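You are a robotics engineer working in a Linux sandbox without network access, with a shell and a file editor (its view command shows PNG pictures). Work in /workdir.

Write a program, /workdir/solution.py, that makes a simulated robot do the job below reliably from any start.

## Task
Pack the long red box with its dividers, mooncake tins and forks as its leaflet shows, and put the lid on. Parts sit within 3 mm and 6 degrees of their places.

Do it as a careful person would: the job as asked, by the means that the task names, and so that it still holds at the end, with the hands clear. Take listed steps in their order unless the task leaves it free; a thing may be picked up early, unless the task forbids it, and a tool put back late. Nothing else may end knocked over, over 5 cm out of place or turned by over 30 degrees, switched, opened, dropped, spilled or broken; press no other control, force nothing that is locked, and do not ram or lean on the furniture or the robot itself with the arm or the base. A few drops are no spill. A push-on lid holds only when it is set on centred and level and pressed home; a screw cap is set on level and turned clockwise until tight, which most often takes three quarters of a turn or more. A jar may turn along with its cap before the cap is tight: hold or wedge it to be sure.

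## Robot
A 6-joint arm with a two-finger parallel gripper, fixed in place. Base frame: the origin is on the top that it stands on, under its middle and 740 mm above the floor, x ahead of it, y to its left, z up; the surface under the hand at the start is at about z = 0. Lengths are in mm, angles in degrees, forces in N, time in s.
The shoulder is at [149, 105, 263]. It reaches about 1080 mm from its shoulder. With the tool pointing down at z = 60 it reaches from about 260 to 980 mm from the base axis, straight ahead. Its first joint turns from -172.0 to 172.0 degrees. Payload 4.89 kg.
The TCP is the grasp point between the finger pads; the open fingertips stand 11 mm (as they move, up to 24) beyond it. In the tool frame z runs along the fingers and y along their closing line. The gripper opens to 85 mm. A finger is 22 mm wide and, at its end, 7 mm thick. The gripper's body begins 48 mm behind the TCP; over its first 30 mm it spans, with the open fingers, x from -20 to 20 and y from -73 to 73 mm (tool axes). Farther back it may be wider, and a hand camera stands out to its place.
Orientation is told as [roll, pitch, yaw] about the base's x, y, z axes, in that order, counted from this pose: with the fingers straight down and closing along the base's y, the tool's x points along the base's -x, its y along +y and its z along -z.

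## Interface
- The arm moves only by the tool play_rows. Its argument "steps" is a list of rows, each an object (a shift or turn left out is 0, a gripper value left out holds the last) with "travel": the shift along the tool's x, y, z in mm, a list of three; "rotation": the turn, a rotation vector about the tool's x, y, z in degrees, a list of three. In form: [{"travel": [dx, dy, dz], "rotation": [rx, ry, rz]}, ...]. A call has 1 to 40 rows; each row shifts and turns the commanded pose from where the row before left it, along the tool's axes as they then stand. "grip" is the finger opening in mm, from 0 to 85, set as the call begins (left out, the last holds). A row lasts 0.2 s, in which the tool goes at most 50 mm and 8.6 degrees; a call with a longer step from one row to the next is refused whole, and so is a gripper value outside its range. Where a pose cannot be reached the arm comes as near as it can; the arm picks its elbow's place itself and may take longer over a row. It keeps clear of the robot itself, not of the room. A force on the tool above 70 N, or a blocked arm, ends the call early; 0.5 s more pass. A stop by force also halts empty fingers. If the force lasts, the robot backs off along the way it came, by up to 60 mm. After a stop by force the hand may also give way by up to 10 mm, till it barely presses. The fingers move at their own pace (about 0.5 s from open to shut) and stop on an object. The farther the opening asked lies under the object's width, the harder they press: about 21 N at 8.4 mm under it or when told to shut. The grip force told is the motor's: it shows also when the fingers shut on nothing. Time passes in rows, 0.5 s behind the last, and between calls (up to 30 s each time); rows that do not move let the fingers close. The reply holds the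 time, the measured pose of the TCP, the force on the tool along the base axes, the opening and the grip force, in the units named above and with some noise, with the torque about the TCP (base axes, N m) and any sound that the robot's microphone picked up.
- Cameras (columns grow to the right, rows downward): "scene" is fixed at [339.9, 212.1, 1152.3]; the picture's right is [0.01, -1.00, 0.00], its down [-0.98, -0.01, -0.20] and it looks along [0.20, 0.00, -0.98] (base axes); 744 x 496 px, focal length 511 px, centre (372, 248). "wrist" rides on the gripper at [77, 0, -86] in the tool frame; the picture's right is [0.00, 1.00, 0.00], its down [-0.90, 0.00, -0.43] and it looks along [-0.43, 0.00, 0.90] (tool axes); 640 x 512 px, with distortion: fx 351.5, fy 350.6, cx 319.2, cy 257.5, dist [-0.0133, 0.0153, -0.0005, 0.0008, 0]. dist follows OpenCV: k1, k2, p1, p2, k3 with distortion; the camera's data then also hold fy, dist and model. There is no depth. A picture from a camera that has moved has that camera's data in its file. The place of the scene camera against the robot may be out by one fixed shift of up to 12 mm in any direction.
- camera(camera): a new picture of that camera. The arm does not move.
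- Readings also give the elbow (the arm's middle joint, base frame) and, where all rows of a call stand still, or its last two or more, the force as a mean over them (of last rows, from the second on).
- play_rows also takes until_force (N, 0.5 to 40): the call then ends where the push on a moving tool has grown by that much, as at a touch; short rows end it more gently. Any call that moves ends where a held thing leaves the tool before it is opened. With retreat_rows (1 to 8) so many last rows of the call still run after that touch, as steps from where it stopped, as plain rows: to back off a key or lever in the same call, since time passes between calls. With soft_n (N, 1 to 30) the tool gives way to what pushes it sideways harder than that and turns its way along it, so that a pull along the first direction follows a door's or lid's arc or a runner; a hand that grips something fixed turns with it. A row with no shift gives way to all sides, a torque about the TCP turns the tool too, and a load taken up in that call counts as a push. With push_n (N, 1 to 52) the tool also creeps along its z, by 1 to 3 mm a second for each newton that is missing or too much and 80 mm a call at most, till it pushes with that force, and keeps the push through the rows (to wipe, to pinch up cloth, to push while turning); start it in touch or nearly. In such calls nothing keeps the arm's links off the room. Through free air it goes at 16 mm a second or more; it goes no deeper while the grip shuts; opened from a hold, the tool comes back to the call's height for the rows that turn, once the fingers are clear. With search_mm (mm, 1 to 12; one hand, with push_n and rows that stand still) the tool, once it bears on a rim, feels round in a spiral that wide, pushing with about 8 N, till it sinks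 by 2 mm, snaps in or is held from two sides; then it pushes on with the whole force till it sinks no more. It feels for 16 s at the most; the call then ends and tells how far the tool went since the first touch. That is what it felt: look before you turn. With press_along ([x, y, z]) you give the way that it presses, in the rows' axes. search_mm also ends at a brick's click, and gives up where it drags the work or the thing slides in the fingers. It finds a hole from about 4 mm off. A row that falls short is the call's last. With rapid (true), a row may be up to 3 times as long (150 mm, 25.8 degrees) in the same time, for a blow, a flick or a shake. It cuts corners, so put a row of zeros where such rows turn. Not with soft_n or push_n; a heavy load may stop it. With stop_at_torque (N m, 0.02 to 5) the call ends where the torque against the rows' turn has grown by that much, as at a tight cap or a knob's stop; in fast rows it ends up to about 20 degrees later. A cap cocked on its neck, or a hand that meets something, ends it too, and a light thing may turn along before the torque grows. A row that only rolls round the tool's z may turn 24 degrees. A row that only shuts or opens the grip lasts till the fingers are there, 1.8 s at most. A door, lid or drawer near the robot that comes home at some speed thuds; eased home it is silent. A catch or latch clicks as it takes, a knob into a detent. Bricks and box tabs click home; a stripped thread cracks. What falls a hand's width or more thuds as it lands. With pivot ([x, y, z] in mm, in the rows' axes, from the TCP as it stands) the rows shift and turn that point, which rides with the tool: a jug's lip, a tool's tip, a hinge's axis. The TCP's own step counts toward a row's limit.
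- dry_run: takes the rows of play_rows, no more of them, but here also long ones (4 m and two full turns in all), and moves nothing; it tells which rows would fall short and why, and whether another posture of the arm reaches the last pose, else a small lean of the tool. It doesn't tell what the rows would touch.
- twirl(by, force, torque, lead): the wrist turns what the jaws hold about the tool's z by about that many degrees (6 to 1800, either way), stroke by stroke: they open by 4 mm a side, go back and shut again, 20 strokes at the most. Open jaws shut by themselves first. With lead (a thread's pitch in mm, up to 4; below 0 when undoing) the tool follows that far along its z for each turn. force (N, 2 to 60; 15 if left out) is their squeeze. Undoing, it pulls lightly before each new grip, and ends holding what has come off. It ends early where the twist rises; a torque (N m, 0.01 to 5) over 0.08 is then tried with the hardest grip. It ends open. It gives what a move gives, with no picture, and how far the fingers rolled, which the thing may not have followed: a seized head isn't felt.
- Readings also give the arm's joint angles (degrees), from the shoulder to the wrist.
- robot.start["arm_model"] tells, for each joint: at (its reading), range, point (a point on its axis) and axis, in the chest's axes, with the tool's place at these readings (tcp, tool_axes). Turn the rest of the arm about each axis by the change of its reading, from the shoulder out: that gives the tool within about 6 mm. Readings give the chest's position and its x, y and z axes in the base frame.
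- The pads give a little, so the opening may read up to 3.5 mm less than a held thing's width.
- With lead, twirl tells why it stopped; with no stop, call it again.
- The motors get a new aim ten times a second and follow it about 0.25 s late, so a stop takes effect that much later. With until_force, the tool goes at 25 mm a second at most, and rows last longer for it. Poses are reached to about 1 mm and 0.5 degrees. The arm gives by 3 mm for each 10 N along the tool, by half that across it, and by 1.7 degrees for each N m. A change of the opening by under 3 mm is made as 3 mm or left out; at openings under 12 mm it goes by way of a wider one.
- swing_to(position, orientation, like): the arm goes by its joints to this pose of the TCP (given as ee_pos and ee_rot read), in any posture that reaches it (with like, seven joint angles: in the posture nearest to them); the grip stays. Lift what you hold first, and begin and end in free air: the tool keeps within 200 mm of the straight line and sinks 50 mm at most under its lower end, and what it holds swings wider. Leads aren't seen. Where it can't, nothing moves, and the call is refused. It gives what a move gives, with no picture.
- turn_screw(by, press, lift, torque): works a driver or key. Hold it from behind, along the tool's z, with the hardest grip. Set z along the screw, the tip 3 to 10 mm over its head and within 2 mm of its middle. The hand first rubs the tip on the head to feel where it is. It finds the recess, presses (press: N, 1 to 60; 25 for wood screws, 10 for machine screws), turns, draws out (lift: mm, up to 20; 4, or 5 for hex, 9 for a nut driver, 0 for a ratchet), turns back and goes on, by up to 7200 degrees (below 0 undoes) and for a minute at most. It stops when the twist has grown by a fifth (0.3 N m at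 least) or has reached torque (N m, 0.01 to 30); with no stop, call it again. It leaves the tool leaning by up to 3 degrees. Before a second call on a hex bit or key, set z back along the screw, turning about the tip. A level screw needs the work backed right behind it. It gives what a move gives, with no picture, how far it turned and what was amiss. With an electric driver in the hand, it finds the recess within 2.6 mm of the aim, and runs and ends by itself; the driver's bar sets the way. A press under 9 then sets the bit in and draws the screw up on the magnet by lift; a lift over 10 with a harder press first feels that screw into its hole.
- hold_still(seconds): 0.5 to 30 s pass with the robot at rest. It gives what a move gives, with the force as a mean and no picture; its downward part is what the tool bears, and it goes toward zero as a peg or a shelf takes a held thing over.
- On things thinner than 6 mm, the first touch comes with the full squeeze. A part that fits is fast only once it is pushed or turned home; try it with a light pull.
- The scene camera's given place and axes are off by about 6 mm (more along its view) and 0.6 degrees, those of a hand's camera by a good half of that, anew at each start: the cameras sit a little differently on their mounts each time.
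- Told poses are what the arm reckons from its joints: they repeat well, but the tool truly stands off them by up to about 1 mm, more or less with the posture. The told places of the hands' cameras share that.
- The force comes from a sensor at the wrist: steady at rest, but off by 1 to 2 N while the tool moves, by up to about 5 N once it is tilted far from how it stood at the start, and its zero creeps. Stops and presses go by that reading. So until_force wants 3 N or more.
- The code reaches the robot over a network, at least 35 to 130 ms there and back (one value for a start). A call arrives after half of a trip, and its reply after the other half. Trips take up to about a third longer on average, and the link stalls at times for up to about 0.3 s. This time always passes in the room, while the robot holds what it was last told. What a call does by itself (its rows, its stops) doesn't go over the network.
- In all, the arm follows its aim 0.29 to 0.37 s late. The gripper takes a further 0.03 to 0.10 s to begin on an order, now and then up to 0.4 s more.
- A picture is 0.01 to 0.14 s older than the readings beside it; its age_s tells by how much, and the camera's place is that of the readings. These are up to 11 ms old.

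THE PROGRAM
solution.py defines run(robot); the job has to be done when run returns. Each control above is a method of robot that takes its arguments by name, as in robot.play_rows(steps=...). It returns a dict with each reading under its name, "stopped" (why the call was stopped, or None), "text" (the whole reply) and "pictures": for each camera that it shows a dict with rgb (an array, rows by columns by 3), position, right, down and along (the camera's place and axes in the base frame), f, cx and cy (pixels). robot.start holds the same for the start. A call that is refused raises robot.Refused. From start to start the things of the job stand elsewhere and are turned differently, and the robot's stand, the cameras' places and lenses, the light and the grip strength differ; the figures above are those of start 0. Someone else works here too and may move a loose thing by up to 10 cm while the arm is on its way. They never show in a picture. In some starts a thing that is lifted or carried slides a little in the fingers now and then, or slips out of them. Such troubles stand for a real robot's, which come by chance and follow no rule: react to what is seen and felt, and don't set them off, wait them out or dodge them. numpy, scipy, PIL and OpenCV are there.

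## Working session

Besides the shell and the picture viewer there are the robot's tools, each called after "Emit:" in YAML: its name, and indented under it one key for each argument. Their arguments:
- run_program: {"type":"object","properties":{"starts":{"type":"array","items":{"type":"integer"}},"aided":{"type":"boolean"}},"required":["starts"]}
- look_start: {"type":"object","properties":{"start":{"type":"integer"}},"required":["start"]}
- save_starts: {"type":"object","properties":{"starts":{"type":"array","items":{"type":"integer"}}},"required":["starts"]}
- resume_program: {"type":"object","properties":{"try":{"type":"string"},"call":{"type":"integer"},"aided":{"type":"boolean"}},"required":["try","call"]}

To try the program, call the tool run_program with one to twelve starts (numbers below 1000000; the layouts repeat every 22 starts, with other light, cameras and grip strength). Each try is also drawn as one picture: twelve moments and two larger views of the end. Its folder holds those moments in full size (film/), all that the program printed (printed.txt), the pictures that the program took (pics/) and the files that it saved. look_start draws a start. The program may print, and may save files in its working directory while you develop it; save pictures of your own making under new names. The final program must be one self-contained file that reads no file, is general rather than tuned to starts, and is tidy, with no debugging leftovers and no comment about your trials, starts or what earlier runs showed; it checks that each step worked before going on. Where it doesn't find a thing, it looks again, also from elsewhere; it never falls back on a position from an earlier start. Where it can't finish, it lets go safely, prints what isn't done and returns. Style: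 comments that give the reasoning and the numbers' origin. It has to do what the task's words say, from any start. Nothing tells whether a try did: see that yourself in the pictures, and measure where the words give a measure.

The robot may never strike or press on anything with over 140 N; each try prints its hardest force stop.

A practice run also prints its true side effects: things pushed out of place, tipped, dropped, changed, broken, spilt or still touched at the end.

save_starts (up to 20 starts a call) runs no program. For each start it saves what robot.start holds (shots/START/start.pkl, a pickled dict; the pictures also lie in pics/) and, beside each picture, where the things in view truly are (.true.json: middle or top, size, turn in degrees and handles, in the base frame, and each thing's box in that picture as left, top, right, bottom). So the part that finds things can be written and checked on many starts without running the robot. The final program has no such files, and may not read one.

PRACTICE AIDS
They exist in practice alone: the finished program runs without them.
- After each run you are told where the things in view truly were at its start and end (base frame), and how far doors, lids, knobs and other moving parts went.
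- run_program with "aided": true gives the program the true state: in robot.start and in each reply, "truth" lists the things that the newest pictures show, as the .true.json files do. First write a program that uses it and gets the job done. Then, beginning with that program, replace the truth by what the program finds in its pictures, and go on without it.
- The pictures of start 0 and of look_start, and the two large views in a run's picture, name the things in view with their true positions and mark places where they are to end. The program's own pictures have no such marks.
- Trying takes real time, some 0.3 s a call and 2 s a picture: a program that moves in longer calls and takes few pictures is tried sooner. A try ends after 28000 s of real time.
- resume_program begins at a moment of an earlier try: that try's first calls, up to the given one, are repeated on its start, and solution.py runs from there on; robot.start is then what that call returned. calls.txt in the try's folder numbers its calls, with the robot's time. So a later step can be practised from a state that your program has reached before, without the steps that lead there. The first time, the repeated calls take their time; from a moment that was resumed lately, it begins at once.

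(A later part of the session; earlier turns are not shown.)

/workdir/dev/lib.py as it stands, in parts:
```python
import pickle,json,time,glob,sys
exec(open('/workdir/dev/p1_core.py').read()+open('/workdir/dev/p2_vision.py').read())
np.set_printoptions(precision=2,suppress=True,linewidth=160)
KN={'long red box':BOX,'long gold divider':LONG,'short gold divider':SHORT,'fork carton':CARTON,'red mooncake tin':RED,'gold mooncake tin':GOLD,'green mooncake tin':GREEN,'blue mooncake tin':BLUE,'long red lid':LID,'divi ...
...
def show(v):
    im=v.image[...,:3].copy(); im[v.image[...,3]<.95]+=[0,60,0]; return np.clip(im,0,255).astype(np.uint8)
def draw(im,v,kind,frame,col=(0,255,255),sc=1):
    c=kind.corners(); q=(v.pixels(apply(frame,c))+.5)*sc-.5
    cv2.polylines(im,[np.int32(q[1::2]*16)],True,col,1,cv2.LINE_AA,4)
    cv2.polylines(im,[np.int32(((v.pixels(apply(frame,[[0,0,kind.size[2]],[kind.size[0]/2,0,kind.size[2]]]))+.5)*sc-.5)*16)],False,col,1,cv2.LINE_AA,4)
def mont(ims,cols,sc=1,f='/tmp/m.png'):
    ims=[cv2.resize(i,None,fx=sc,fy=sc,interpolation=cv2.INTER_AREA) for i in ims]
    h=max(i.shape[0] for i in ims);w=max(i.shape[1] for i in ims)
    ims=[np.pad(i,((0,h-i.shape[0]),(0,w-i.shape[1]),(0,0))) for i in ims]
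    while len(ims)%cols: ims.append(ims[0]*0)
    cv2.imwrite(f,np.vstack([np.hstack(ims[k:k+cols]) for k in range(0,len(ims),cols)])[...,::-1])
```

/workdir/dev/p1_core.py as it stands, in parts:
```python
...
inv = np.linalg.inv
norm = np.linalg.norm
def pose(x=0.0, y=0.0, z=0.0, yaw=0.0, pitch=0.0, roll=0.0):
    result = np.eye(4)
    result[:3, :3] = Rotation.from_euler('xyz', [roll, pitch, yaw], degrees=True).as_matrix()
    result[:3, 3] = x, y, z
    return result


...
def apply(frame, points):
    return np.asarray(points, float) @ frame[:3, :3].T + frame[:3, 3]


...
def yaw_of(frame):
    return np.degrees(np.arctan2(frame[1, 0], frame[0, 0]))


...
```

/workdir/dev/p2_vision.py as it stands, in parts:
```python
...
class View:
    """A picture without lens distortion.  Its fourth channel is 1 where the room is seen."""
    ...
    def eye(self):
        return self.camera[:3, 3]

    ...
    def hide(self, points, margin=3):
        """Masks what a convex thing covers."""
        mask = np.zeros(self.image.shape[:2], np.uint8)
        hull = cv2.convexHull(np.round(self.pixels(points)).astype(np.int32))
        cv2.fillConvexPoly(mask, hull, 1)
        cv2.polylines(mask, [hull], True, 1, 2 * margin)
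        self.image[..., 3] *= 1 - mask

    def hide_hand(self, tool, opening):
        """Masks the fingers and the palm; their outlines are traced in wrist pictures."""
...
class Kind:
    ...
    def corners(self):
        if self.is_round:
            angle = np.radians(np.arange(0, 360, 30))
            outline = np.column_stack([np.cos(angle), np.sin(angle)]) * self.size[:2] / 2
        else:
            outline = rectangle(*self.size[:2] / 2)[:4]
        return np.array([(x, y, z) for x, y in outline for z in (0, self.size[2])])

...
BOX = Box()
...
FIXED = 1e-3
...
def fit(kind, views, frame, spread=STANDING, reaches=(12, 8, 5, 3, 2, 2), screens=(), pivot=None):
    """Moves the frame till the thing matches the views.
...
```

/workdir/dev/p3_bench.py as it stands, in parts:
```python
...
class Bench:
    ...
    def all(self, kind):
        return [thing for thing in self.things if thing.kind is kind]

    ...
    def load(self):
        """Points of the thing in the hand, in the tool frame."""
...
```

Emit:
run_program:
  starts: [0,1,2,3]

```text
start 0: the program ran to its end; ended at 361 s after 213 calls; force stops 0; side effects: moon gold is still touched; picture: runs/012_start0/film.png
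truly, at the start (base frame, mm): long red box middle [455.0, 213.0, 17.0], turned -139.0 degrees; long gold divider middle [324.0, -121.0, 18.0], turned -36.0 degrees; short gold divider middle [243.0, -106.0, 18.0], turned -36.0 degrees; short gold divider middle [365.0, -193.0, 18.0], turned -36.0 degrees; short gold divider middle [345.0, -222.0, 18.0], turned -36.0 degrees; fork carton middle [355.0, -6.0, 19.0], turned -84.0 degrees; red mooncake tin middle [719.0, 235.0, 21.0], turned 99.0 degrees; red mooncake tin middle [758.0, 329.0, 21.0], turned 136.0 degrees; gold mooncake tin middle [555.0, 477.0, 21.0], turned 153.0 degrees; gold mooncake tin middle [742.0, 489.0, 21.0], turned -62.0 degrees; green mooncake tin middle [935.0, 323.0, 21.0], turned 33.0 degrees; green mooncake tin middle [822.0, 285.0, 21.0], turned 153.0 degrees; blue mooncake tin middle [804.0, 170.0, 21.0], turned 85.0 degrees; blue mooncake tin middle [1013.0, 226.0, 21.0], turned 84.0 degrees; long red lid middle [588.0, -30.0, 32.0], turned -142.0 degrees; gift set leaflet middle [758.0, -169.0, 133.0], turned -133.0 degrees
truly, at the end (base frame, mm): long red box middle [456.0, 212.0, 17.0], turned -139.0 degrees; long gold divider middle [469.0, 223.0, 19.0], turned -139.0 degrees; short gold divider middle [517.0, 264.0, 19.0], turned -49.0 degrees; short gold divider middle [468.0, 223.0, 19.0], turned -50.0 degrees; short gold divider middle [420.0, 181.0, 19.0], turned -50.0 degrees; fork carton middle [355.0, -6.0, 19.0], turned -84.0 degrees; red mooncake tin middle [719.0, 235.0, 21.0], turned 99.0 degrees; red mooncake tin middle [758.0, 329.0, 21.0], turned 136.0 degrees; gold mooncake tin middle [465.0, 177.0, 89.0], turned -138.0 degrees; gold mooncake tin middle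 [742.0, 489.0, 21.0], turned -62.0 degrees; green mooncake tin middle [935.0, 323.0, 21.0], turned 33.0 degrees; green mooncake tin middle [822.0, 285.0, 21.0], turned 153.0 degrees; blue mooncake tin middle [804.0, 170.0, 21.0], turned 85.0 degrees; blue mooncake tin middle [1013.0, 226.0, 21.0], turned 84.0 degrees; long red lid middle [588.0, -30.0, 32.0], turned -142.0 degrees; divider holder middle [300.0, -155.0, 7.0], turned -126.0 degrees
long divider: 0.8 mm and 0.5 degrees from its place
short divider: 0.1 mm and 0.5 degrees from its place
short divider: 0.2 mm and 0.6 degrees from its place
short divider: 0.4 mm and 0.6 degrees from its place
Trying again: the gold tin does not show in the hand
Trying again: the gold tin does not show in the hand
Trying again: the gold tin does not show in the hand
Trying again: the gold tin does not show in the hand
Trying again: the gold tin does not show in the hand
Trying again: the gold tin does not show in the hand
Trying again: the gold tin does not show in the hand
Trying again: the gold tin does not show in the hand
Not done: the gold tin is not in its place

start 1: the program ran to its end; ended at 139 s after 88 calls; force stops 0; side effects: moon long is still touched; picture: runs/012_start1/film.png
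truly, at the start (base frame, mm): long red box middle [483.0, 330.0, 17.0], turned -45.0 degrees; long gold divider middle [441.0, -54.0, 18.0], turned -43.0 degrees; short gold divider middle [362.0, -28.0, 18.0], turned -43.0 degrees; short gold divider middle [472.0, -131.0, 18.0], turned -43.0 degrees; short gold divider middle [448.0, -156.0, 18.0], turned -43.0 degrees; fork carton middle [403.0, 126.0, 19.0], turned -146.0 degrees; red mooncake tin middle [789.0, 286.0, 21.0], turned 142.0 degrees; red mooncake tin middle [726.0, 358.0, 21.0], turned -27.0 degrees; gold mooncake tin middle [922.0, 472.0, 21.0], turned 49.0 degrees; gold mooncake tin middle [809.0, 189.0, 21.0], turned 115.0 degrees; green mooncake tin middle [977.0, 132.0, 21.0], turned 136.0 degrees; green mooncake tin middle [1035.0, 284.0, 21.0], turned -74.0 degrees; blue mooncake tin middle [635.0, 448.0, 21.0], turned 77.0 degrees; blue mooncake tin middle [787.0, 451.0, 21.0], turned 30.0 degrees; long red lid middle [669.0, 43.0, 32.0], turned -134.0 degrees; gift set leaflet middle [792.0, -135.0, 133.0], turned -132.0 degrees
truly, at the end (base frame, mm): long red box middle [483.0, 330.0, 17.0], turned -45.0 degrees; long gold divider middle [488.0, 326.0, 87.0], turned -45.0 degrees; short gold divider middle [472.0, -131.0, 18.0], turned -43.0 degrees; short gold divider middle [448.0, -156.0, 18.0], turned -43.0 degrees; fork carton middle [403.0, 126.0, 19.0], turned -146.0 degrees; red mooncake tin middle [789.0, 286.0, 21.0], turned 142.0 degrees; red mooncake tin middle [726.0, 358.0, 21.0], turned -27.0 degrees; gold mooncake tin middle [922.0, 472.0, 21.0], turned 49.0 degrees; gold mooncake tin middle [809.0, 189.0, 21.0], turned 115.0 degrees; green mooncake tin middle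 [977.0, 132.0, 21.0], turned 136.0 degrees; green mooncake tin middle [1035.0, 284.0, 21.0], turned -74.0 degrees; blue mooncake tin middle [635.0, 448.0, 21.0], turned 77.0 degrees; blue mooncake tin middle [787.0, 451.0, 21.0], turned 30.0 degrees; long red lid middle [669.0, 43.0, 32.0], turned -134.0 degrees; divider holder middle [412.0, -85.0, 7.0], turned -133.0 degrees
Trying again: the long divider does not show in the hand
Trying again: the long divider does not show in the hand
Trying again: the long divider does not show in the hand
Trying again: the long divider does not show in the hand
Trying again: the long divider does not show in the hand
Trying again: the long divider does not show in the hand
Trying again: the long divider does not show in the hand
Trying again: the long divider does not show in the hand
Not done: the long divider is not in its place

start 2: the program ran to its end; ended at 500 s after 269 calls; force stops 0; side effects: moon cross is still touched; picture: runs/012_start2/film.png
truly, at the start (base frame, mm): long red box middle [383.0, 166.0, 17.0], turned -60.0 degrees; long gold divider middle [392.0, -138.0, 18.0], turned -52.0 degrees; short gold divider middle [318.0, -101.0, 18.0], turned -52.0 degrees; short gold divider middle [411.0, -218.0, 18.0], turned -52.0 degrees; short gold divider middle [384.0, -240.0, 18.0], turned -52.0 degrees; fork carton middle [287.0, -125.0, 28.0], turned -142.0 degrees; red mooncake tin middle [869.0, 313.0, 21.0], turned 84.0 degrees; red mooncake tin middle [763.0, 511.0, 21.0], turned -8.0 degrees; gold mooncake tin middle [843.0, 143.0, 21.0], turned 160.0 degrees; gold mooncake tin middle [746.0, 268.0, 21.0], turned -92.0 degrees; green mooncake tin middle [1016.0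, 245.0, 21.0], turned 161.0 degrees; green mooncake tin middle [579.0, 201.0, 21.0], turned -83.0 degrees; blue mooncake tin middle [956.0, 108.0, 21.0], turned -18.0 degrees; blue mooncake tin middle [736.0, 108.0, 21.0], turned 42.0 degrees; long red lid middle [583.0, -15.0, 32.0], turned -136.0 degrees; gift set leaflet middle [810.0, -141.0, 133.0], turned -136.0 degrees
truly, at the end (base frame, mm): long red box middle [382.0, 167.0, 17.0], turned -60.0 degrees; long gold divider middle [374.0, 182.0, 19.0], turned 120.0 degrees; short gold divider middle [341.0, 237.0, 19.0], turned 30.0 degrees; short gold divider middle [373.0, 182.0, 19.0], turned 30.0 degrees; short gold divider middle [282.0, 237.0, 92.0], turned 75.0 degrees; fork carton middle [287.0, -126.0, 28.0], turned -142.0 degrees; red mooncake tin middle [869.0, 313.0, 21.0], turned 84.0 degrees; red mooncake tin middle [763.0, 511.0, 21.0], turned -8.0 degrees; gold mooncake tin middle [843.0, 143.0, 21.0], turned 160.0 degrees; gold mooncake tin middle [746.0, 268.0, 21.0], turned -92.0 degrees; green mooncake tin middle [1016.0, 245.0, 21.0], turned 161.0 degrees; green mooncake tin middle [579.0, 201.0, 21.0], turned -83.0 degrees; blue mooncake tin middle [956.0, 108.0, 21.0], turned -18.0 degrees; blue mooncake tin middle [736.0, 108.0, 21.0], turned 42.0 degrees; long red lid middle [583.0, -15.0, 32.0], turned -136.0 degrees; divider holder middle [359.0, -164.0, 7.0], turned -142.0 degrees
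long divider: 0.1 mm and 0.5 degrees from its place
short divider: 0.6 mm and 0.2 degrees from its place
Trying again: the short divider caught on something
short divider: 1.1 mm and 1.0 degrees from its place
Trying again: the short divider caught on something
Trying again: the short divider caught on something
Trying again: the short divider caught on something
Trying again: the short divider caught on something
Trying again: the short divider caught on something
Trying again: the short divider caught on something
Trying again: the short divider caught on something
Trying again: the short divider caught on something
Not done: the short divider is not in its place

start 3: the program ran to its end; ended at 579 s after 319 calls; force stops 0; side effects: moon cross is still touched; picture: runs/012_start3/film.png
truly, at the start (base frame, mm): long red box middle [570.0, 191.0, 17.0], turned -135.0 degrees; long gold divider middle [445.0, -33.0, 18.0], turned -43.0 degrees; short gold divider middle [366.0, -8.0, 18.0], turned -43.0 degrees; short gold divider middle [476.0, -110.0, 18.0], turned -43.0 degrees; short gold divider middle [452.0, -136.0, 18.0], turned -43.0 degrees; fork carton middle [377.0, 182.0, 19.0], turned 135.0 degrees; red mooncake tin middle [552.0, 352.0, 21.0], turned -29.0 degrees; red mooncake tin middle [672.0, 514.0, 21.0], turned 159.0 degrees; gold mooncake tin middle [680.0, 392.0, 21.0], turned -8.0 degrees; gold mooncake tin middle [866.0, 461.0, 21.0], turned -45.0 degrees; green mooncake tin middle [919.0, 563.0, 21.0], turned -102.0 degrees; green mooncake tin middle [899.0, 371.0, 21.0], turned 66.0 degrees; blue mooncake tin middle [791.0, 331.0, 21.0], turned 69.0 degrees; blue mooncake tin middle [1000.0, 307.0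, 21.0], turned -56.0 degrees; long red lid middle [689.0, 67.0, 32.0], turned -135.0 degrees; divider holder middle [416.0, -64.0, 7.0], turned -133.0 degrees
truly, at the end (base frame, mm): long red box middle [570.0, 194.0, 17.0], turned -136.0 degrees; long gold divider middle [581.0, 206.0, 19.0], turned 44.0 degrees; short gold divider middle [628.0, 251.0, 19.0], turned -45.0 degrees; short gold divider middle [582.0, 206.0, 19.0], turned -46.0 degrees; short gold divider middle [653.0, 306.0, 88.0], turned 180.0 degrees; fork carton middle [377.0, 182.0, 19.0], turned 135.0 degrees; red mooncake tin middle [552.0, 352.0, 21.0], turned -29.0 degrees; red mooncake tin middle [672.0, 514.0, 21.0], turned 159.0 degrees; gold mooncake tin middle [680.0, 392.0, 21.0], turned -8.0 degrees; gold mooncake tin middle [866.0, 461.0, 21.0], turned -45.0 degrees; green mooncake tin middle [919.0, 563.0, 21.0], turned -102.0 degrees; green mooncake tin middle [899.0, 371.0, 21.0], turned 66.0 degrees; blue mooncake tin middle [791.0, 331.0, 21.0], turned 69.0 degrees; blue mooncake tin middle [1000.0, 307.0, 21.0], turned -56.0 degrees; long red lid middle [689.0, 67.0, 32.0], turned -135.0 degrees; gift set leaflet middle [862.0, -46.0, 133.0], turned -140.0 degrees
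long divider: 0.2 mm and 0.2 degrees from its place
Trying again: the short divider caught on something
short divider: 0.7 mm and 0.5 degrees from its place
Trying again: the short divider caught on something
short divider: 2.0 mm and 1.5 degrees from its place
Trying again: the short divider caught on something
Trying again: the short divider caught on something
Trying again: the short divider caught on something
Trying again: the short divider caught on something
Trying again: the short divider caught on something
Trying again: the short divider caught on something
Trying again: the short divider caught on something
Trying again: the short divider caught on something
Not done: the short divider is not in its place
```

```bash
cd /workdir/runs; for s in 0 1; do echo == $s; grep -n "in_hand" 012_start$s/log.txt | head -8 | cut -c1-170; done; echo == 2; sed -n '/^pack.*short/,$p' 012_start2/log.txt | cut -c1-170 | head -90
```

```text
== 0
61:    fit[in_hand] long divider q=1.00 d=[ 0.3  0.6  0.  -0.  -0.  -0.1] sd=[0. 0. 0. 0. 0. 0.]
80:    fit[in_hand] short divider q=0.90 d=[-0.1 -0.2  0.   0.   0.  -0.1] sd=[0.1 0.1 0.  0.  0.  0. ]
99:    fit[in_hand] short divider q=0.93 d=[-0.7 -0.7  0.   0.  -0.   0. ] sd=[0.  0.1 0.  0.  0.  0.1]
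118:    fit[in_hand] short divider q=0.91 d=[ 0.2 -0.5  0.   0.  -0.  -0. ] sd=[0.  0.1 0.  0.  0.  0.1]
137:    fit[in_hand] gold tin q=0.79 d=[ 0.3  0.4  0.9  0.3 -0.3  0.4] sd=[0.  0.  0.1 0.  0.1 0. ]
142:    fit[in_hand] gold tin q=0.80 d=[ 0.4  0.3  0.8  0.3 -0.2  0.5] sd=[0.  0.  0.1 0.  0.1 0. ]
147:    fit[in_hand] gold tin q=0.79 d=[-0.2  0.3  0.4  0.3 -0.3  0.5] sd=[0.  0.  0.1 0.  0.1 0. ]
152:    fit[in_hand] gold tin q=0.78 d=[ 0.1  0.5  0.8  0.3 -0.2  0.5] sd=[0.  0.  0.1 0.  0.1 0. ]
== 1
46:    fit[in_hand] long divider q=0.60 d=[-0.   0.5  0.  -0.   0.  -0. ] sd=[3. 0. 0. 0. 0. 0.]
51:    fit[in_hand] long divider q=0.58 d=[ 0.   0.6  0.  -0.   0.   0.1] sd=[3. 0. 0. 0. 0. 0.]
56:    fit[in_hand] long divider q=0.60 d=[ 0.   0.4  0.  -0.   0.   0.1] sd=[3. 0. 0. 0. 0. 0.]
61:    fit[in_hand] long divider q=0.63 d=[ 0.   0.4  0.  -0.   0.   0. ] sd=[3. 0. 0. 0. 0. 0.]
66:    fit[in_hand] long divider q=0.49 d=[ 0.   0.9  0.  -0.  -0.   0.1] sd=[3. 0. 0. 0. 0. 0.]
71:    fit[in_hand] long divider q=0.61 d=[-0.   0.6  0.  -0.   0.   0. ] sd=[3. 0. 0. 0. 0. 0.]
76:    fit[in_hand] long divider q=0.57 d=[-0.   0.5  0.  -0.  -0.   0. ] sd=[3. 0. 0. 0. 0. 0.]
81:    fit[in_hand] long divider q=0.58 d=[-0.   0.6  0.  -0.  -0.   0. ] sd=[3. 0. 0. 0. 0. 0.]
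== 2
pack #72 t=134.9 cpu=28 short divider mount [ 2.5  3.2  4.3  0.2  0.  -0.4]
locate #72 t=134.9 cpu=28 short divider at [ 316.4 -100.8    5. ] yaw -51.0
  #74 camera wrist p29
    fit[confirm] short divider q=0.91 d=[ 1.3  2.  -0.   0.   0.  -0.6] sd=[0.1 0.  0.  0.  0.  0.1]
take #74 t=140.5 cpu=28 short divider at [ 318.7 -100.5    5. ] yaw -51.6 hold [19.5  0.  36.4] yaw 0 lean 6
  #77 camera wrist p30
    fit[confirm] short divider q=0.89 d=[ 0.3 -0.4 -0.   0.   0.   0. ] sd=[0.1 0.  0.  0.  0.  0. ]
put #84 t=158.3 cpu=28 open 2.9 grip 25.4
  #86 camera wrist p31
    fit[in_hand] short divider q=0.84 d=[-0.5  0.3 -0.   0.   0.   0.3] sd=[0.1 0.1 0.  0.  0.  0.1]
    fit[confirm] box q=0.88 d=[-0.5  0.1 -1.1 -0.   0.  -0. ] sd=[0.1 0.1 0.3 0.  0.  0. ]
  #92 play_rows t=173.6 pos=[359.8, 246.0, 42.8] open=2.9 F=[-0.3, -0.6, 1.2] stopped=stopped in row 19: FORCE heard=None []
  #93 play_rows t=174.9 pos=[360.0, 245.9, 42.7] open=2.9 F=[-0.2, -0.6, 1.1] stopped=stopped in row 3: FORCE heard=None []
  put ended 1.0
locate #95 t=178.8 cpu=28 short divider at [342.7 236.8   4.8] yaw 30.1
  #98 camera wrist p32
    fit[confirm] short divider q=1.00 d=[-0.  -0.8  0.   0.   0.   0.1] sd=[4.  0.  0.  0.  0.  0.1]
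    fit[confirm] box q=0.80 d=[ 0.2 -0.2  0.   0.   0.   0.2] sd=[0. 0. 0. 0. 0. 0.]
    fit[is_placed] short divider q=1.00 d=[-0.   0.1  0.  -0.2  0.  -0.2] sd=[0.5 1.2 0.  5.5 0.  0.1]
pack #98 t=182.0 cpu=29 short divider mount [ 2.5  3.2  4.3  0.2  0.  -0.4]
locate #98 t=182.0 cpu=29 short divider at [ 410.8 -217.3    5. ] yaw -51.0
  #100 camera wrist p33
    fit[confirm] short divider q=1.00 d=[ 1.5 -0.1 -0.   0.   0.  -0.5] sd=[0.1 0.  0.  0.  0.  0.1]
take #100 t=185.6 cpu=29 short divider at [ 411.6 -218.5    5. ] yaw -51.5 hold [17.   0.  35.4] yaw 0 lean 0
  #103 camera wrist p34
    fit[confirm] short divider q=0.89 d=[ 0.1 -0.1 -0.   0.   0.   0. ] sd=[0.1 0.  0.  0.  0.  0. ]
put #110 t=202.1 cpu=29 open 2.9 grip 25.2
  #112 camera wrist p35
    fit[in_hand] short divider q=0.89 d=[ 0.2 -0.  -0.   0.   0.   0.3] sd=[0.  0.1 0.  0.  0.  0.1]
    fit[confirm] box q=0.98 d=[-1.5  0.2 -1.1  0.  -0.  -0.2] sd=[0.1 0.  0.1 0.  0.  0. ]
  #118 play_rows t=216.8 pos=[388.4, 190.8, 52.3] open=2.9 F=[-0.1, 0.3, 0.4] stopped=stopped in row 14: FORCE heard=None []
  #119 play_rows t=218.1 pos=[388.6, 190.9, 51.9] open=2.9 F=[0.4, -1.1, 0.4] stopped=stopped in row 3: FORCE heard=None []
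level #120 t=220.6 cpu=29 ended 12.5
  #122 play_rows t=226.6 pos=[289.1, 251.6, 69.6] open=2.9 F=[-1.5, -0.4, 4.2] stopped=stopped in row 15: FORCE heard=None []
  #123 play_rows t=227.7 pos=[289.1, 251.6, 69.4] open=2.9 F=[0.1, 0.1, 0.6] stopped=stopped in row 3: FORCE heard=None []
  TROUBLE in put: the short divider caught on something
recover #124 t=229.5 cpu=29 open 2.9 at [288.7 251.7  89.5]
put #125 t=231.2 cpu=29 open 2.9 grip 25.4
  #127 camera wrist p36
    fit[in_hand] short divider q=0.87 d=[-0.1 -0.2  0.   0.   0.  -0.2] sd=[0.  0.1 0.  0.  0.  0.1]
    fit[confirm] box q=0.97 d=[-0.3 -0.  -0.2  0.  -0.  -0. ] sd=[0.1 0.  0.1 0.  0.  0. ]
  #133 play_rows t=244.8 pos=[388.8, 191.1, 50.8] open=2.9 F=[0.0, 0.4, -0.1] stopped=stopped in row 15: FORCE heard=None []
  #134 play_rows t=246.9 pos=[388.2, 191.7, 41.3] open=2.9 F=[-0.2, 0.0, 0.2] stopped=stopped in row 8: FORCE heard=None []
  #135 play_rows t=248.3 pos=[388.3, 191.7, 41.3] open=2.9 F=[-0.2, 0.2, 0.9] stopped=stopped in row 4: FORCE heard=None []
  put ended 0.1
locate #137 t=252.1 cpu=29 short divider at [373.6 183.2   3.4] yaw 30.1
  #140 camera wrist p37
    fit[confirm] short divider q=1.00 d=[ 0.  0. -0. -0.  0.  0.] sd=[4.  0.  0.  0.  0.  0.1]
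    fit[confirm] box q=0.73 d=[-1.3 -0.8  0.  -0.  -0.   0.2] sd=[0.1 0.  0.  0.  0.  0. ]
    fit[is_placed] short divider q=1.00 d=[ 0.  -0.9  0.   1.   0.  -0.2] sd=[0.5 1.2 0.  5.5 0.  0.1]
pack #140 t=255.2 cpu=29 short divider mount [ 2.5  3.2  4.3  0.2  0.  -0.4]
locate #140 t=255.2 cpu=29 short divider at [ 383.6 -239.4    5. ] yaw -51.0
  #142 camera wrist p38
    fit[confirm] short divider q=0.93 d=[ 1.3 -0.4 -0.   0.   0.  -0.6] sd=[0.1 0.  0.  0.  0.  0.1]
take #142 t=259.0 cpu=30 short divider at [ 384.1 -240.6    5. ] yaw -51.6 hold [17.   0.  35.4] yaw 0 lean 0
  #145 camera wrist p39
    fit[confirm] short divider q=0.89 d=[-0.2 -0.1 -0.   0.   0.  -0. ] sd=[0.1 0.  0.  0.  0.  0. ]
put #152 t=275.9 cpu=30 open 2.9 grip 25.4
  #154 camera wrist p40
    fit[in_hand] short divider q=0.98 d=[ 0.3  0.2 -0.   0.   0.   0.4] sd=[0.  0.1 0.  0.  0.  0.1]
    fit[confirm] box q=0.94 d=[-1.7  0.4  2.8  0.   0.  -0.1] sd=[0.1 0.  0.2 0.  0.  0. ]
  #160 play_rows t=291.1 pos=[418.6, 138.8, 53.4] open=2.9 F=[-0.1, -0.5, 1.3] stopped=stopped in row 15: FORCE heard=None []
  #161 play_rows t=292.3 pos=[418.7, 138.8, 53.5] open=2.9 F=[0.2, -0.5, 1.2] stopped=stopped in row 3: FORCE heard=None []
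level #162 t=294.8 cpu=30 ended 12.0
  #164 play_rows t=301.1 pos=[287.1, 254.2, 68.8] open=2.9 F=[-0.4, -0.1, 1.1] stopped=stopped in row 16: FORCE heard=None []
  #165 play_rows t=302.4 pos=[286.8, 253.9, 68.7] open=2.9 F=[0.1, 0.0, 0.7] stopped=stopped in row 3: FORCE heard=None []
  TROUBLE in put: the short divider caught on something
recover #166 t=304.1 cpu=30 open 2.9 at [286.7 253.9  88.8]
put #167 t=305.9 cpu=30 open 2.9 grip 25.1
  #169 camera wrist p41
    fit[in_hand] short divider q=0.83 d=[-0.2  0.4 -0.   0.   0.  -0.2] sd=[0.  0.1 0.  0.  0.  0.1]
    fit[confirm] box q=0.95 d=[ 0.1  0.   0.1  0.   0.  -0. ] sd=[0.1 0.  0.2 0.  0.  0. ]
  #175 play_rows t=319.2 pos=[417.9, 139.0, 53.3] open=2.9 F=[0.1, 0.1, 1.9] stopped=stopped in row 14: FORCE heard=None []
  #176 play_rows t=320.5 pos=[418.0, 139.0, 53.3] open=2.9 F=[0.2, 0.2, 1.4] stopped=stopped in row 3: FORCE heard=None []
level #177 t=323.0 cpu=30 ended 12.5
  #179 play_rows t=329.5 pos=[287.8, 254.0, 68.7] open=2.9 F=[-0.9, -0.6, 3.6] stopped=stopped in row 17: FORCE heard=None []
  #180 play_rows t=330.7 pos=[287.6, 253.8, 68.3] open=2.9 F=[-3.8, -1.9, 14.5] stopped=stopped in row 3: FORCE heard=None []
  TROUBLE in put: the short divider caught on something
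recover #181 t=332.5 cpu=30 open 2.9 at [288.1 254.1  88.6]
put #182 t=334.2 cpu=30 open 2.9 grip 25.4
  #184 camera wrist p42
    fit[in_hand] short divider q=0.85 d=[-0.2 -0.7 -0.   0.   0.   0.1] sd=[0.  0.1 0.  0.  0.  0.1]
    fit[confirm] box q=0.95 d=[ 0.   0.  -0.1  0.   0.  -0. ] sd=[0.1 0.  0.2 0.  0.  0. ]
  #190 play_rows t=347.7 pos=[418.5, 138.8, 52.9] open=2.9 F=[0.2, -0.4, 1.3] stopped=stopped in row 14: FORCE heard=None []
  #191 play_rows t=349.0 pos=[418.1, 138.6, 53.0] open=2.9 F=[0.1, -0.5, 1.4] stopped=stopped in row 3: FORCE heard=None []
level #192 t=351.5 cpu=31 ended 12.8
  #194 play_rows t=357.8 pos=[286.8, 254.5, 68.1] open=2.9 F=[0.2, -0.2, 0.8] stopped=stopped in row 16: FORCE heard=None []
  #195 play_rows t=358.9 pos=[286.6, 254.4, 67.9] open=2.9 F=[0.2, -0.5, 0.7] stopped=stopped in row 3: FORCE heard=None []
  TROUBLE in put: the short divider caught on something
recover #196 t=360.7 cpu=31 open 2.9 at [286.6 254.4  87.8]
```

```bash
cd /workdir/dev && cat >> lib.py <<'E'
import os
KIND={k.name:k for k in KN.values()}
def picture(run,p):
    f=sorted(x for x in glob.glob(f'/workdir/runs/{run}/pics/*.png') if '/000_' not in x)[p-1]
    d=json.load(open(f[:-3]+'json')); d['rgb']=cv2.imread(f)[...,::-1].copy(); return d
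def runview(run,p,mask=True):
    s=pickle.load(open(f'/workdir/runs/{run}/views.pkl','rb'))[p-1]
    v=View(picture(run,p),s['mount'])
    if mask: v.hide_hand(s['tool'],s['opening'])
    s['things']=[(KIND[n],f) for n,f in s['things']]
    if s['held']:
        i,h=s['held']; s['things'][i]=(s['things'][i][0],s['tool']@h)
    return v,s
E
cat > sv.py <<'E'
# usage: sv.py cols scale [-o] run:p,p,p ...   (-o: overlay believed outlines)
import sys; sys.path.insert(0,'/workdir/dev')
from lib import *
a=sys.argv[1:]; cols,sc=int(a[0]),float(a[1]); over='-o' in a; ims=[]
for spec in [x for x in a[2:] if x!='-o']:
    run,ps=spec.split(':')
    for p in map(int,ps.split(',')):
        v,s=runview(run,p,over); im=show(v) if over else np.uint8(v.image[...,:3])
        im=cv2.resize(im,None,fx=sc,fy=sc,interpolation=cv2.INTER_CUBIC if sc>1 else cv2.INTER_AREA)
        if over:
            for k,f in s['things']:
                if (apply(inv(v.camera),apply(f,k.corners()))[:,2]>5).all(): draw(im,v,k,f,sc=sc)
        cv2.putText(im,f'{run} p{p}',(3,14),0,.5,(0,255,255),1); ims.append(im)
mont(ims,cols)
E
python sv.py 3 0.8 012_start2:31,35,40,42,37 012_start1:22,23 012_start0:45,41; grep -n "camera" ../runs/012_start1/log.txt | tail -10 | head -3;  grep -n -B1 "in_hand" ../runs/012_start0/log.txt | head -14 | cut -c1-60; sed -n '/^pack.*short/,$p' ../runs/012_start3/log.txt | cut -c1-150 | grep -v "in row [1-4]:" | head -75
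```

```text
39:  #54 camera wrist p28
42:  #57 camera wrist p29
45:  #66 camera wrist p30
60-  #86 camera wrist p42
61:    fit[in_hand] long divider q=1.00 d=[ 0.3  0.6  0.  -0
--
79-  #112 camera wrist p46
80:    fit[in_hand] short divider q=0.90 d=[-0.1 -0.2  0.   
--
98-  #138 camera wrist p50
99:    fit[in_hand] short divider q=0.93 d=[-0.7 -0.7  0.   
--
117-  #164 camera wrist p54
118:    fit[in_hand] short divider q=0.91 d=[ 0.2 -0.5  0.  
--
136-  #191 camera wrist p58
137:    fit[in_hand] gold tin q=0.79 d=[ 0.3  0.4  0.9  0.3 
pack #101 t=185.4 cpu=56 short divider mount [ 1.3 -4.2  5.1 -0.2  0.3  0.1]
locate #101 t=185.4 cpu=56 short divider at [363.3 -14.5   5. ] yaw -42.0
  #103 camera wrist p46
    fit[confirm] short divider q=0.00 d=[0. 0. 0. 0. 0. 0.] sd=[4. 4. 0. 0. 0. 2.]
  #105 camera wrist p47
    fit[confirm] short divider q=0.98 d=[-3.4  7.3 -0.  -0.   0.  -1.1] sd=[0.1 0.1 0.  0.  0.  0.1]
take #105 t=193.1 cpu=57 short divider at [365.6  -6.8   5. ] yaw -43.1 hold [17.   0.  35.4] yaw 0 lean 0
  #108 camera wrist p48
    fit[confirm] short divider q=1.00 d=[ 0.   0.1 -0.  -0.   0.   0. ] sd=[0.1 0.  0.  0.  0.  0. ]
put #115 t=210.0 cpu=57 open 2.8 grip 36.9
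  #117 camera wrist p49
    fit[in_hand] short divider q=0.95 d=[ 0.3  0.6 -0.  -0.   0.  -0. ] sd=[0.  0.1 0.  0.  0.  0.1]
    fit[confirm] box q=0.98 d=[-1.7  0.4 -3.9 -0.   0.  -0. ] sd=[0.1 0.1 0.1 0.  0.  0. ]
  #123 play_rows t=224.8 pos=[638.3, 236.7, 41.2] open=2.8 F=[0.6, -0.1, 0.8] stopped=stopped in row 19: FORCE heard=None []
level #125 t=228.8 cpu=57 ended 3.8
  #127 play_rows t=234.7 pos=[627.3, 303.0, 69.2] open=2.8 F=[-0.5, 0.3, 0.5] stopped=stopped in row 15: FORCE heard=None []
  TROUBLE in put: the short divider caught on something
recover #129 t=237.7 cpu=57 open 2.8 at [627.  303.2  89.2]
put #130 t=239.4 cpu=57 open 2.8 grip 35.9
  #132 camera wrist p50
    fit[in_hand] short divider q=0.94 d=[ 0.  -0.2  0.  -0.   0.   0.1] sd=[0.  0.1 0.  0.  0.  0.1]
  #138 play_rows t=254.0 pos=[639.4, 236.3, 41.3] open=2.8 F=[-0.3, 0.4, 1.2] stopped=stopped in row 21: FORCE heard=None []
  put ended 0.2
locate #141 t=259.0 cpu=57 short divider at [626.9 248.7   2.1] yaw -45.2
  #144 camera wrist p51
    fit[confirm] short divider q=1.00 d=[-0.   0.4  0.  -0.   0.   0.1] sd=[4.  0.  0.  0.  0.  0.1]
    fit[confirm] box q=0.99 d=[-0.  -0.7 -0.  -0.  -0.  -0. ] sd=[0. 0. 0. 0. 0. 0.]
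    fit[is_placed] short divider q=1.00 d=[ 0.  -0.2 -0.  -0.5  0.   0. ] sd=[0.5 1.2 0.  5.5 0.  0.1]
pack #144 t=262.1 cpu=57 short divider mount [ 1.3 -4.2  5.1 -0.2  0.3  0.1]
locate #144 t=262.1 cpu=57 short divider at [ 474.7 -114.9    5. ] yaw -42.0
  #146 camera wrist p52
    fit[confirm] short divider q=0.82 d=[-3.4  4.9 -0.  -0.   0.  -1.1] sd=[0.1 0.  0.  0.  0.  0.1]
take #146 t=265.4 cpu=58 short divider at [ 475.5 -109.     5. ] yaw -43.1 hold [25.   0.  35.4] yaw 0 lean 0
  #149 camera wrist p53
    fit[confirm] short divider q=1.00 d=[ 0.1 -0.3 -0.   0.   0.  -0. ] sd=[0.1 0.  0.  0.  0.  0. ]
put #156 t=282.8 cpu=58 open 2.8 grip 36.2
  #158 camera wrist p54
    fit[in_hand] short divider q=1.00 d=[ 0.5  0.3  0.  -0.  -0.  -0.1] sd=[0.  0.1 0.  0.  0.  0.1]
  #164 play_rows t=296.5 pos=[598.6, 186.5, 53.6] open=2.8 F=[-0.4, 0.7, -0.1] stopped=stopped in row 12: FORCE heard=None []
  #165 play_rows t=298.4 pos=[598.9, 186.3, 47.5] open=2.8 F=[-0.3, 0.3, 1.1] stopped=stopped in row 6: FORCE heard=None []
level #167 t=302.3 cpu=58 ended 8.5
  #169 play_rows t=308.0 pos=[626.1, 304.0, 72.6] open=2.8 F=[0.5, -0.2, 1.0] stopped=stopped in row 14: FORCE heard=None []
  TROUBLE in put: the short divider caught on something
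recover #171 t=311.1 cpu=58 open 2.8 at [625.9 304.3  92. ]
put #172 t=312.8 cpu=58 open 2.8 grip 36.1
  #174 camera wrist p55
    fit[in_hand] short divider q=0.95 d=[-1.7  0.4  0.  -0.   0.   0.1] sd=[0.  0.1 0.  0.  0.  0.1]
  #180 play_rows t=327.4 pos=[599.1, 185.8, 42.8] open=2.8 F=[-0.6, 0.2, 1.0] stopped=stopped in row 21: FORCE heard=None []
  put ended -0.4
locate #183 t=332.4 cpu=58 short divider at [581.3 204.5   2.1] yaw -45.2
  #186 camera wrist p56
    fit[confirm] short divider q=1.00 d=[-0.  -0.3  0.   0.   0.   0. ] sd=[4.  0.  0.  0.  0.  0.1]
    fit[confirm] box q=0.91 d=[-1.8 -1.5 -0.  -0.  -0.   0.1] sd=[0.1 0.  0.  0.  0.  0. ]
    fit[is_placed] short divider q=1.00 d=[-0.6  0.7  0.   1.4 -0.  -0. ] sd=[0.1 0.1 0.  0.5 0.  0.1]
pack #186 t=335.8 cpu=58 short divider mount [ 1.3 -4.2  5.1 -0.2  0.3  0.1]
locate #186 t=335.8 cpu=58 short divider at [ 451.3 -140.9    5. ] yaw -42.0
  #188 camera wrist p57
    fit[confirm] short divider q=0.27 d=[-4.7  3.9 -0.  -0.   0.   0.4] sd=[0.1 0.1 0.  0.  0.  0.2]
take #188 t=340.0 cpu=59 short divider at [ 451.4 -134.     5. ] yaw -42.9 hold [25.   0.  35.4] yaw 0 lean 0
  #191 camera wrist p58
    fit[confirm] short divider q=1.00 d=[ 0.6 -0.2 -0.   0.   0.  -0.1] sd=[0.1 0.  0.  0.  0.  0. ]
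put #198 t=359.2 cpu=59 open 2.8 grip 35.9
  #200 camera wrist p59
    fit[in_hand] short divider q=0.94 d=[-0.9 -0.2  0.  -0.   0.  -0.1] sd=[0.  0.1 0.  0.  0.  0.1]
  #206 play_rows t=374.5 pos=[518.5, 180.5, 66.5] open=2.8 F=[-0.8, 0.6, 2.3] stopped=stopped in row 5: FORCE heard=None []
level #208 t=377.8 cpu=60 ended 29.2
  #210 play_rows t=383.8 pos=[626.8, 306.5, 69.2] open=2.8 F=[0.4, 0.7, 1.1] stopped=stopped in row 15: FORCE heard=None []
  TROUBLE in put: the short divider caught on something
recover #212 t=386.8 cpu=60 open 2.8 at [626.3 306.2  88.9]
put #213 t=388.6 cpu=60 open 2.8 grip 36.1
  #215 camera wrist p60
    fit[in_hand] short divider q=0.95 d=[-0.8 -0.   0.  -0.   0.   0.1] sd=[0.  0.1 0.  0.  0.  0.1]
  #221 play_rows t=400.3 pos=[518.4, 180.5, 66.6] open=2.8 F=[-0.1, -0.2, 1.3] stopped=stopped in row 7: FORCE heard=None []
level #223 t=403.5 cpu=60 ended 25.3
  #225 play_rows t=409.8 pos=[627.3, 305.9, 69.4] open=2.8 F=[0.2, 0.7, 1.4] stopped=stopped in row 17: FORCE heard=None []
```

View /tmp/m.png

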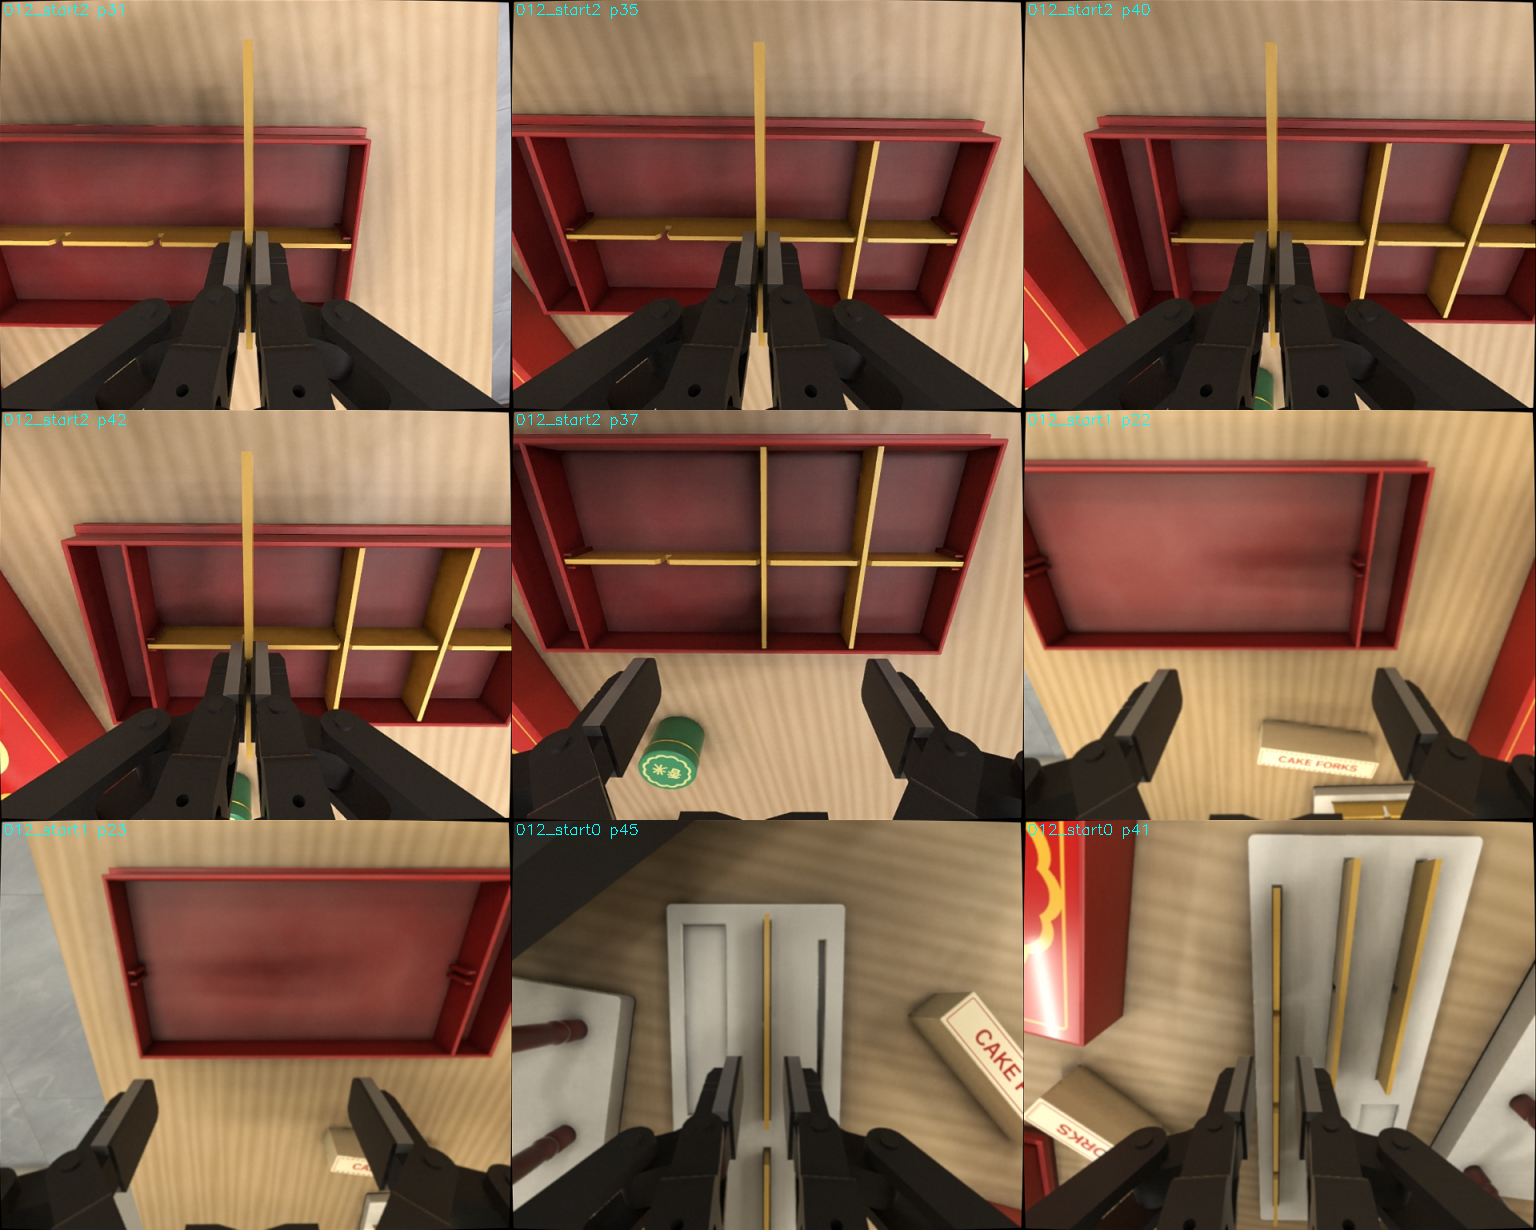

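```bash
cd /workdir/dev && cat > t1.py <<'E'
from lib import *
for run,ps in (('012_start2',range(17,43)),('012_start3',range(36,60))):
    print(run)
    ref=None
    for p in ps:
        try: v,s=runview(run,p)
        except Exception as e: continue
        b=[f for k,f in s['things'] if k is BOX]
        if not b: continue
        b=b[0].copy(); b[2,3]=0
        if norm(v.eye[:2]-b[:2,3])>220: continue
        if s['held']: k,f=s['things'][s['held'][0]]; v.hide(apply(f,k.corners()))
        f0,q0,e0=fit(BOX,[v],b,(4,4,FIXED,FIXED,FIXED,2),(7,4,3,2,2))
        f1,q1,e1=fit(BOX,[v],f0,(4,4,2,FIXED,FIXED,2),(3,2,2))
        if ref is None and q0>.8: ref=f0
        if ref is None: continue
        d=lambda f:np.r_[(inv(ref)@f)[:3,3],yaw_of(inv(ref)@f)]
        print(p,'held' if s['held'] else '    ','eye',apply(inv(ref),v.eye).round(0),'camyaw',round(yaw_of(inv(ref)@v.camera)),f'q{q0:.2f}',d(f0),f'| q{q1:.2f}',d(f1),e1[:3])
E
python t1.py; grep -n "^calibrate\|^pack.*long" -A0 ../runs/012_start[23]/log.txt | cut -c1-120
```

```text
012_start2
18      eye [ -0.  64. 278.] camyaw 0 q0.80 [ 0.  0.  0. -0.] | q0.80 [ 0.02 -0.01 -0.25 -0.01] [0.05 0.04 0.08]
19      eye [-49. -54. 232.] camyaw -180 q0.56 [ 0.97 -3.72  0.   -0.09] | q0.58 [ 2.03 -3.5   2.18 -0.09] [0.12 0.04 0.23]
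20      eye [ 51. -54. 231.] camyaw -179 q0.58 [ 3.76 -2.98  0.   -0.05] | q0.58 [ 3.67 -2.95  0.23 -0.05] [0.07 0.04 0.13]
21      eye [ 75.  -0. 307.] camyaw -90 q0.80 [4.26 1.73 0.   1.61] | q0.86 [6.35 1.85 2.55 1.59] [0.63 0.49 0.78]
22      eye [ 50.  51. 212.] camyaw 0 q0.67 [-0.61  0.54  0.    0.05] | q1.00 [-1.85  0.37  2.29 -0.08] [0.06 0.03 0.08]
23      eye [-51.  71. 289.] camyaw 0 q0.81 [-0.   -0.4   0.   -0.08] | q0.82 [ 0.01 -0.45  0.77 -0.06] [0.05 0.04 0.09]
24      eye [  2.   0. 207.] camyaw 90 q0.26 [ 0.07 -0.    0.   -0.32] | q0.26 [ 0.07 -0.    0.   -0.32] [1.54 4.   1.85]
26      eye [-147.  154.  173.] camyaw -81 q0.97 [  -0.47   -3.98    0.   -179.71] | q0.97 [  -0.47   -3.96    0.04 -179.72] [0.17 1.03 1.94]
27 held eye [-146.   -1.  187.] camyaw 91 q1.00 [   0.01   -4.1     0.   -179.74] | q1.00 [   0.01   -4.1    -0.11 -179.74] [0.04 0.06 0.07]
28      eye [-15. -53. 259.] camyaw 151 q0.98 [   0.14   -4.84   -0.   -179.57] | q0.98 [   0.22   -4.77   -0.32 -179.59] [0.06 0.03 0.07]
31 held eye [ 81.  79. 195.] camyaw 1 q0.91 [   0.17   -4.78    0.   -179.63] | q0.87 [   0.71   -4.91   -1.32 -179.6 ] [0.13 0.06 0.3 ]
32      eye [ 82.  41. 210.] camyaw 1 q0.99 [   0.     -4.62    0.   -179.5 ] | q0.99 [   0.05   -4.64   -0.14 -179.5 ] [0.05 0.04 0.08]
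35 held eye [ 18.  93. 188.] camyaw 1 q0.89 [   0.07   -4.62    0.   -179.52] | q0.93 [   0.56   -4.7    -0.62 -179.52] [0.08 0.03 0.09]
36 held eye [ 21.  91. 187.] camyaw 1 q0.88 [   0.23   -4.58    0.   -179.56] | q0.91 [   0.9    -4.67   -0.84 -179.56] [0.08 0.03 0.1 ]
37      eye [ 22.  41. 208.] camyaw 1 q0.98 [   1.91   -4.45    0.   -179.45] | q0.98 [   1.98   -4.45   -0.1  -179.45] [0.06 0.03 0.05]
40 held eye [-42.  92. 184.] camyaw 1 q0.99 [   1.98   -4.49    0.   -179.52] | q0.99 [   2.22   -4.43    0.35 -179.51] [0.13 0.04 0.17]
41 held eye [-40.  91. 187.] camyaw 0 q0.95 [   5.     -4.51    0.   -179.57] | q0.95 [   5.21   -4.45    0.3  -179.56] [0.12 0.04 0.16]
42 held eye [-41.  91. 187.] camyaw 1 q0.95 [   5.04   -4.49    0.   -179.58] | q0.95 [   5.18   -4.45    0.22 -179.57] [0.12 0.04 0.16]
012_start3
38      eye [ 80.  -3. 310.] camyaw -90 q0.94 [-0.  0.  0.  0.] | q1.00 [3.67 0.99 4.49 0.  ] [0.69 0.42 0.84]
39      eye [ 55.  46. 212.] camyaw 0 q0.60 [ 6.33 -3.39  0.   -0.37] | q1.00 [ 5.18 -3.65  2.12 -0.28] [0.07 0.03 0.07]
40      eye [-45.  66. 289.] camyaw 0 q0.91 [ 2.98 -3.96  0.   -0.41] | q0.91 [ 3.1  -3.86  0.57 -0.43] [0.06 0.04 0.09]
41      eye [  8.  -5. 208.] camyaw 90 q0.75 [12.92 -4.61 -0.   -0.09] | q0.98 [13.8  -4.79 -1.01 -0.28] [0.09 0.03 0.07]
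44 held eye [-146.   -1.  183.] camyaw 90 q0.99 [  5.64  -3.12  -0.   179.68] | q0.99 [  5.65  -3.12  -0.09 179.68] [0.03 0.05 0.07]
45      eye [-10. -58. 256.] camyaw 150 q0.91 [  5.24  -2.91  -0.   179.72] | q0.91 [  5.27  -2.86  -0.23 179.7 ] [0.05 0.04 0.07]
49 held eye [ 86.  99. 185.] camyaw 0 q0.86 [  5.28  -2.62  -0.   179.71] | q0.86 [  5.29  -2.62  -0.03 179.71] [0.66 0.25 1.53]
50 held eye [ 88.  98. 183.] camyaw 0 q0.85 [  5.31  -2.52   0.   179.69] | q0.84 [  5.1   -2.44   0.5  179.7 ] [0.71 0.26 1.67]
51      eye [ 88.  48. 203.] camyaw 0 q0.73 [  5.54  -3.    -0.   179.66] | q0.73 [  5.57  -3.01  -0.08 179.67] [0.06 0.04 0.11]
54 held eye [ 26.  91. 180.] camyaw 0 q0.95 [  5.21  -3.13  -0.   179.62] | q0.94 [  5.5   -3.19  -0.35 179.62] [0.08 0.03 0.08]
55 held eye [ 25.  92. 185.] camyaw 0 q0.93 [  5.55  -1.65  -0.   179.73] | q0.93 [  5.74  -1.69  -0.27 179.73] [0.07 0.03 0.07]
56      eye [ 25.  49. 203.] camyaw 0 q0.76 [  5.88  -1.56  -0.   179.77] | q0.76 [  6.1   -1.57  -0.31 179.76] [0.06 0.03 0.06]
59 held eye [-39. -95. 178.] camyaw 180 q0.74 [   5.77   -1.09    0.   -179.8 ] | q0.81 [   3.99   -0.77   -2.58 -179.81] [0.14 0.05 0.18]
../runs/012_start2/log.txt:23:calibrate #32 t=57.4 cpu=26 19004 points
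--
../runs/012_start2/log.txt:33:pack #46 t=83.6 cpu=27 long divider mount [ 2.5  3.2  4.3  0.2  0.  -0.4]
--
../runs/012_start3/log.txt:44:calibrate #61 t=109.2 cpu=54 23921 points
--
../runs/012_start3/log.txt:54:pack #75 t=139.1 cpu=55 long divider mount [ 1.3 -4.2  5.1 -0.2  0.3  0.1]
```

```bash
cd /workdir/dev && python sv.py 3 0.8 012_start1:30,31 012_start0:58 && cat > t2.py <<'E'
from lib import *
import collections
res=collections.defaultdict(list)
for run,ps in (('012_start2',range(25,48)),('012_start3',range(42,66)),('012_start0',range(40,60)),('012_start1',range(28,33))):
    for p in ps:
        try: v,s=runview(run,p)
        except Exception as e: continue
        b=[f for k,f in s['things'] if k is BOX][0].copy(); b[2,3]=0
        if norm(v.eye[:2]-b[:2,3])>170: continue
        if s['held']: k,f=s['things'][s['held'][0]]; v.hide(apply(f,k.corners()))
        BOX.channel=np.float32((.7,-1.7,.7))
        ref,q,e=fit(BOX,[v],b,(4,4,FIXED,FIXED,FIXED,2),(10,7,4,3,2,2))
        if q<.6 or e[0]>.5: print('skip',run,p,round(q,2),e[:2]); continue
        for ch in ((0,-1,0),(.5,-1,0),(.35,-1,.3),(.41,-1,.41),(.5,-1,.5)):
            BOX.channel=np.float32(ch)
            for off in ((0,0),(3,0),(-3,0),(0,3),(0,-3)):
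                f,q,e=fit(BOX,[v],ref@pose(*off),(4,4,FIXED,FIXED,FIXED,2),(7,4,3,2,2))
                res[ch].append([*(inv(ref)@f)[:2,3],q])
for ch,r in res.items():
    r=np.array(r); bad=norm(r[:,:2],axis=1)>1
    print(ch,len(r),'bad',bad.sum(),'rms',r[~bad,:2].std(0),'q',np.percentile(r[~bad,2],[0,10,50]))
E
python t2.py
```

```text
(0, -1, 0) 215 bad 9 rms [0.05 0.17] q [0.54 0.72 0.98]
(0.5, -1, 0) 215 bad 0 rms [0.02 0.1 ] q [0.68 0.81 0.98]
(0.35, -1, 0.3) 215 bad 0 rms [0.02 0.08] q [0.57 0.7  0.98]
(0.41, -1, 0.41) 215 bad 0 rms [0.   0.03] q [0.48 0.74 0.98]
(0.5, -1, 0.5) 215 bad 0 rms [0.03 0.34] q [0.51 0.75 0.96]
```

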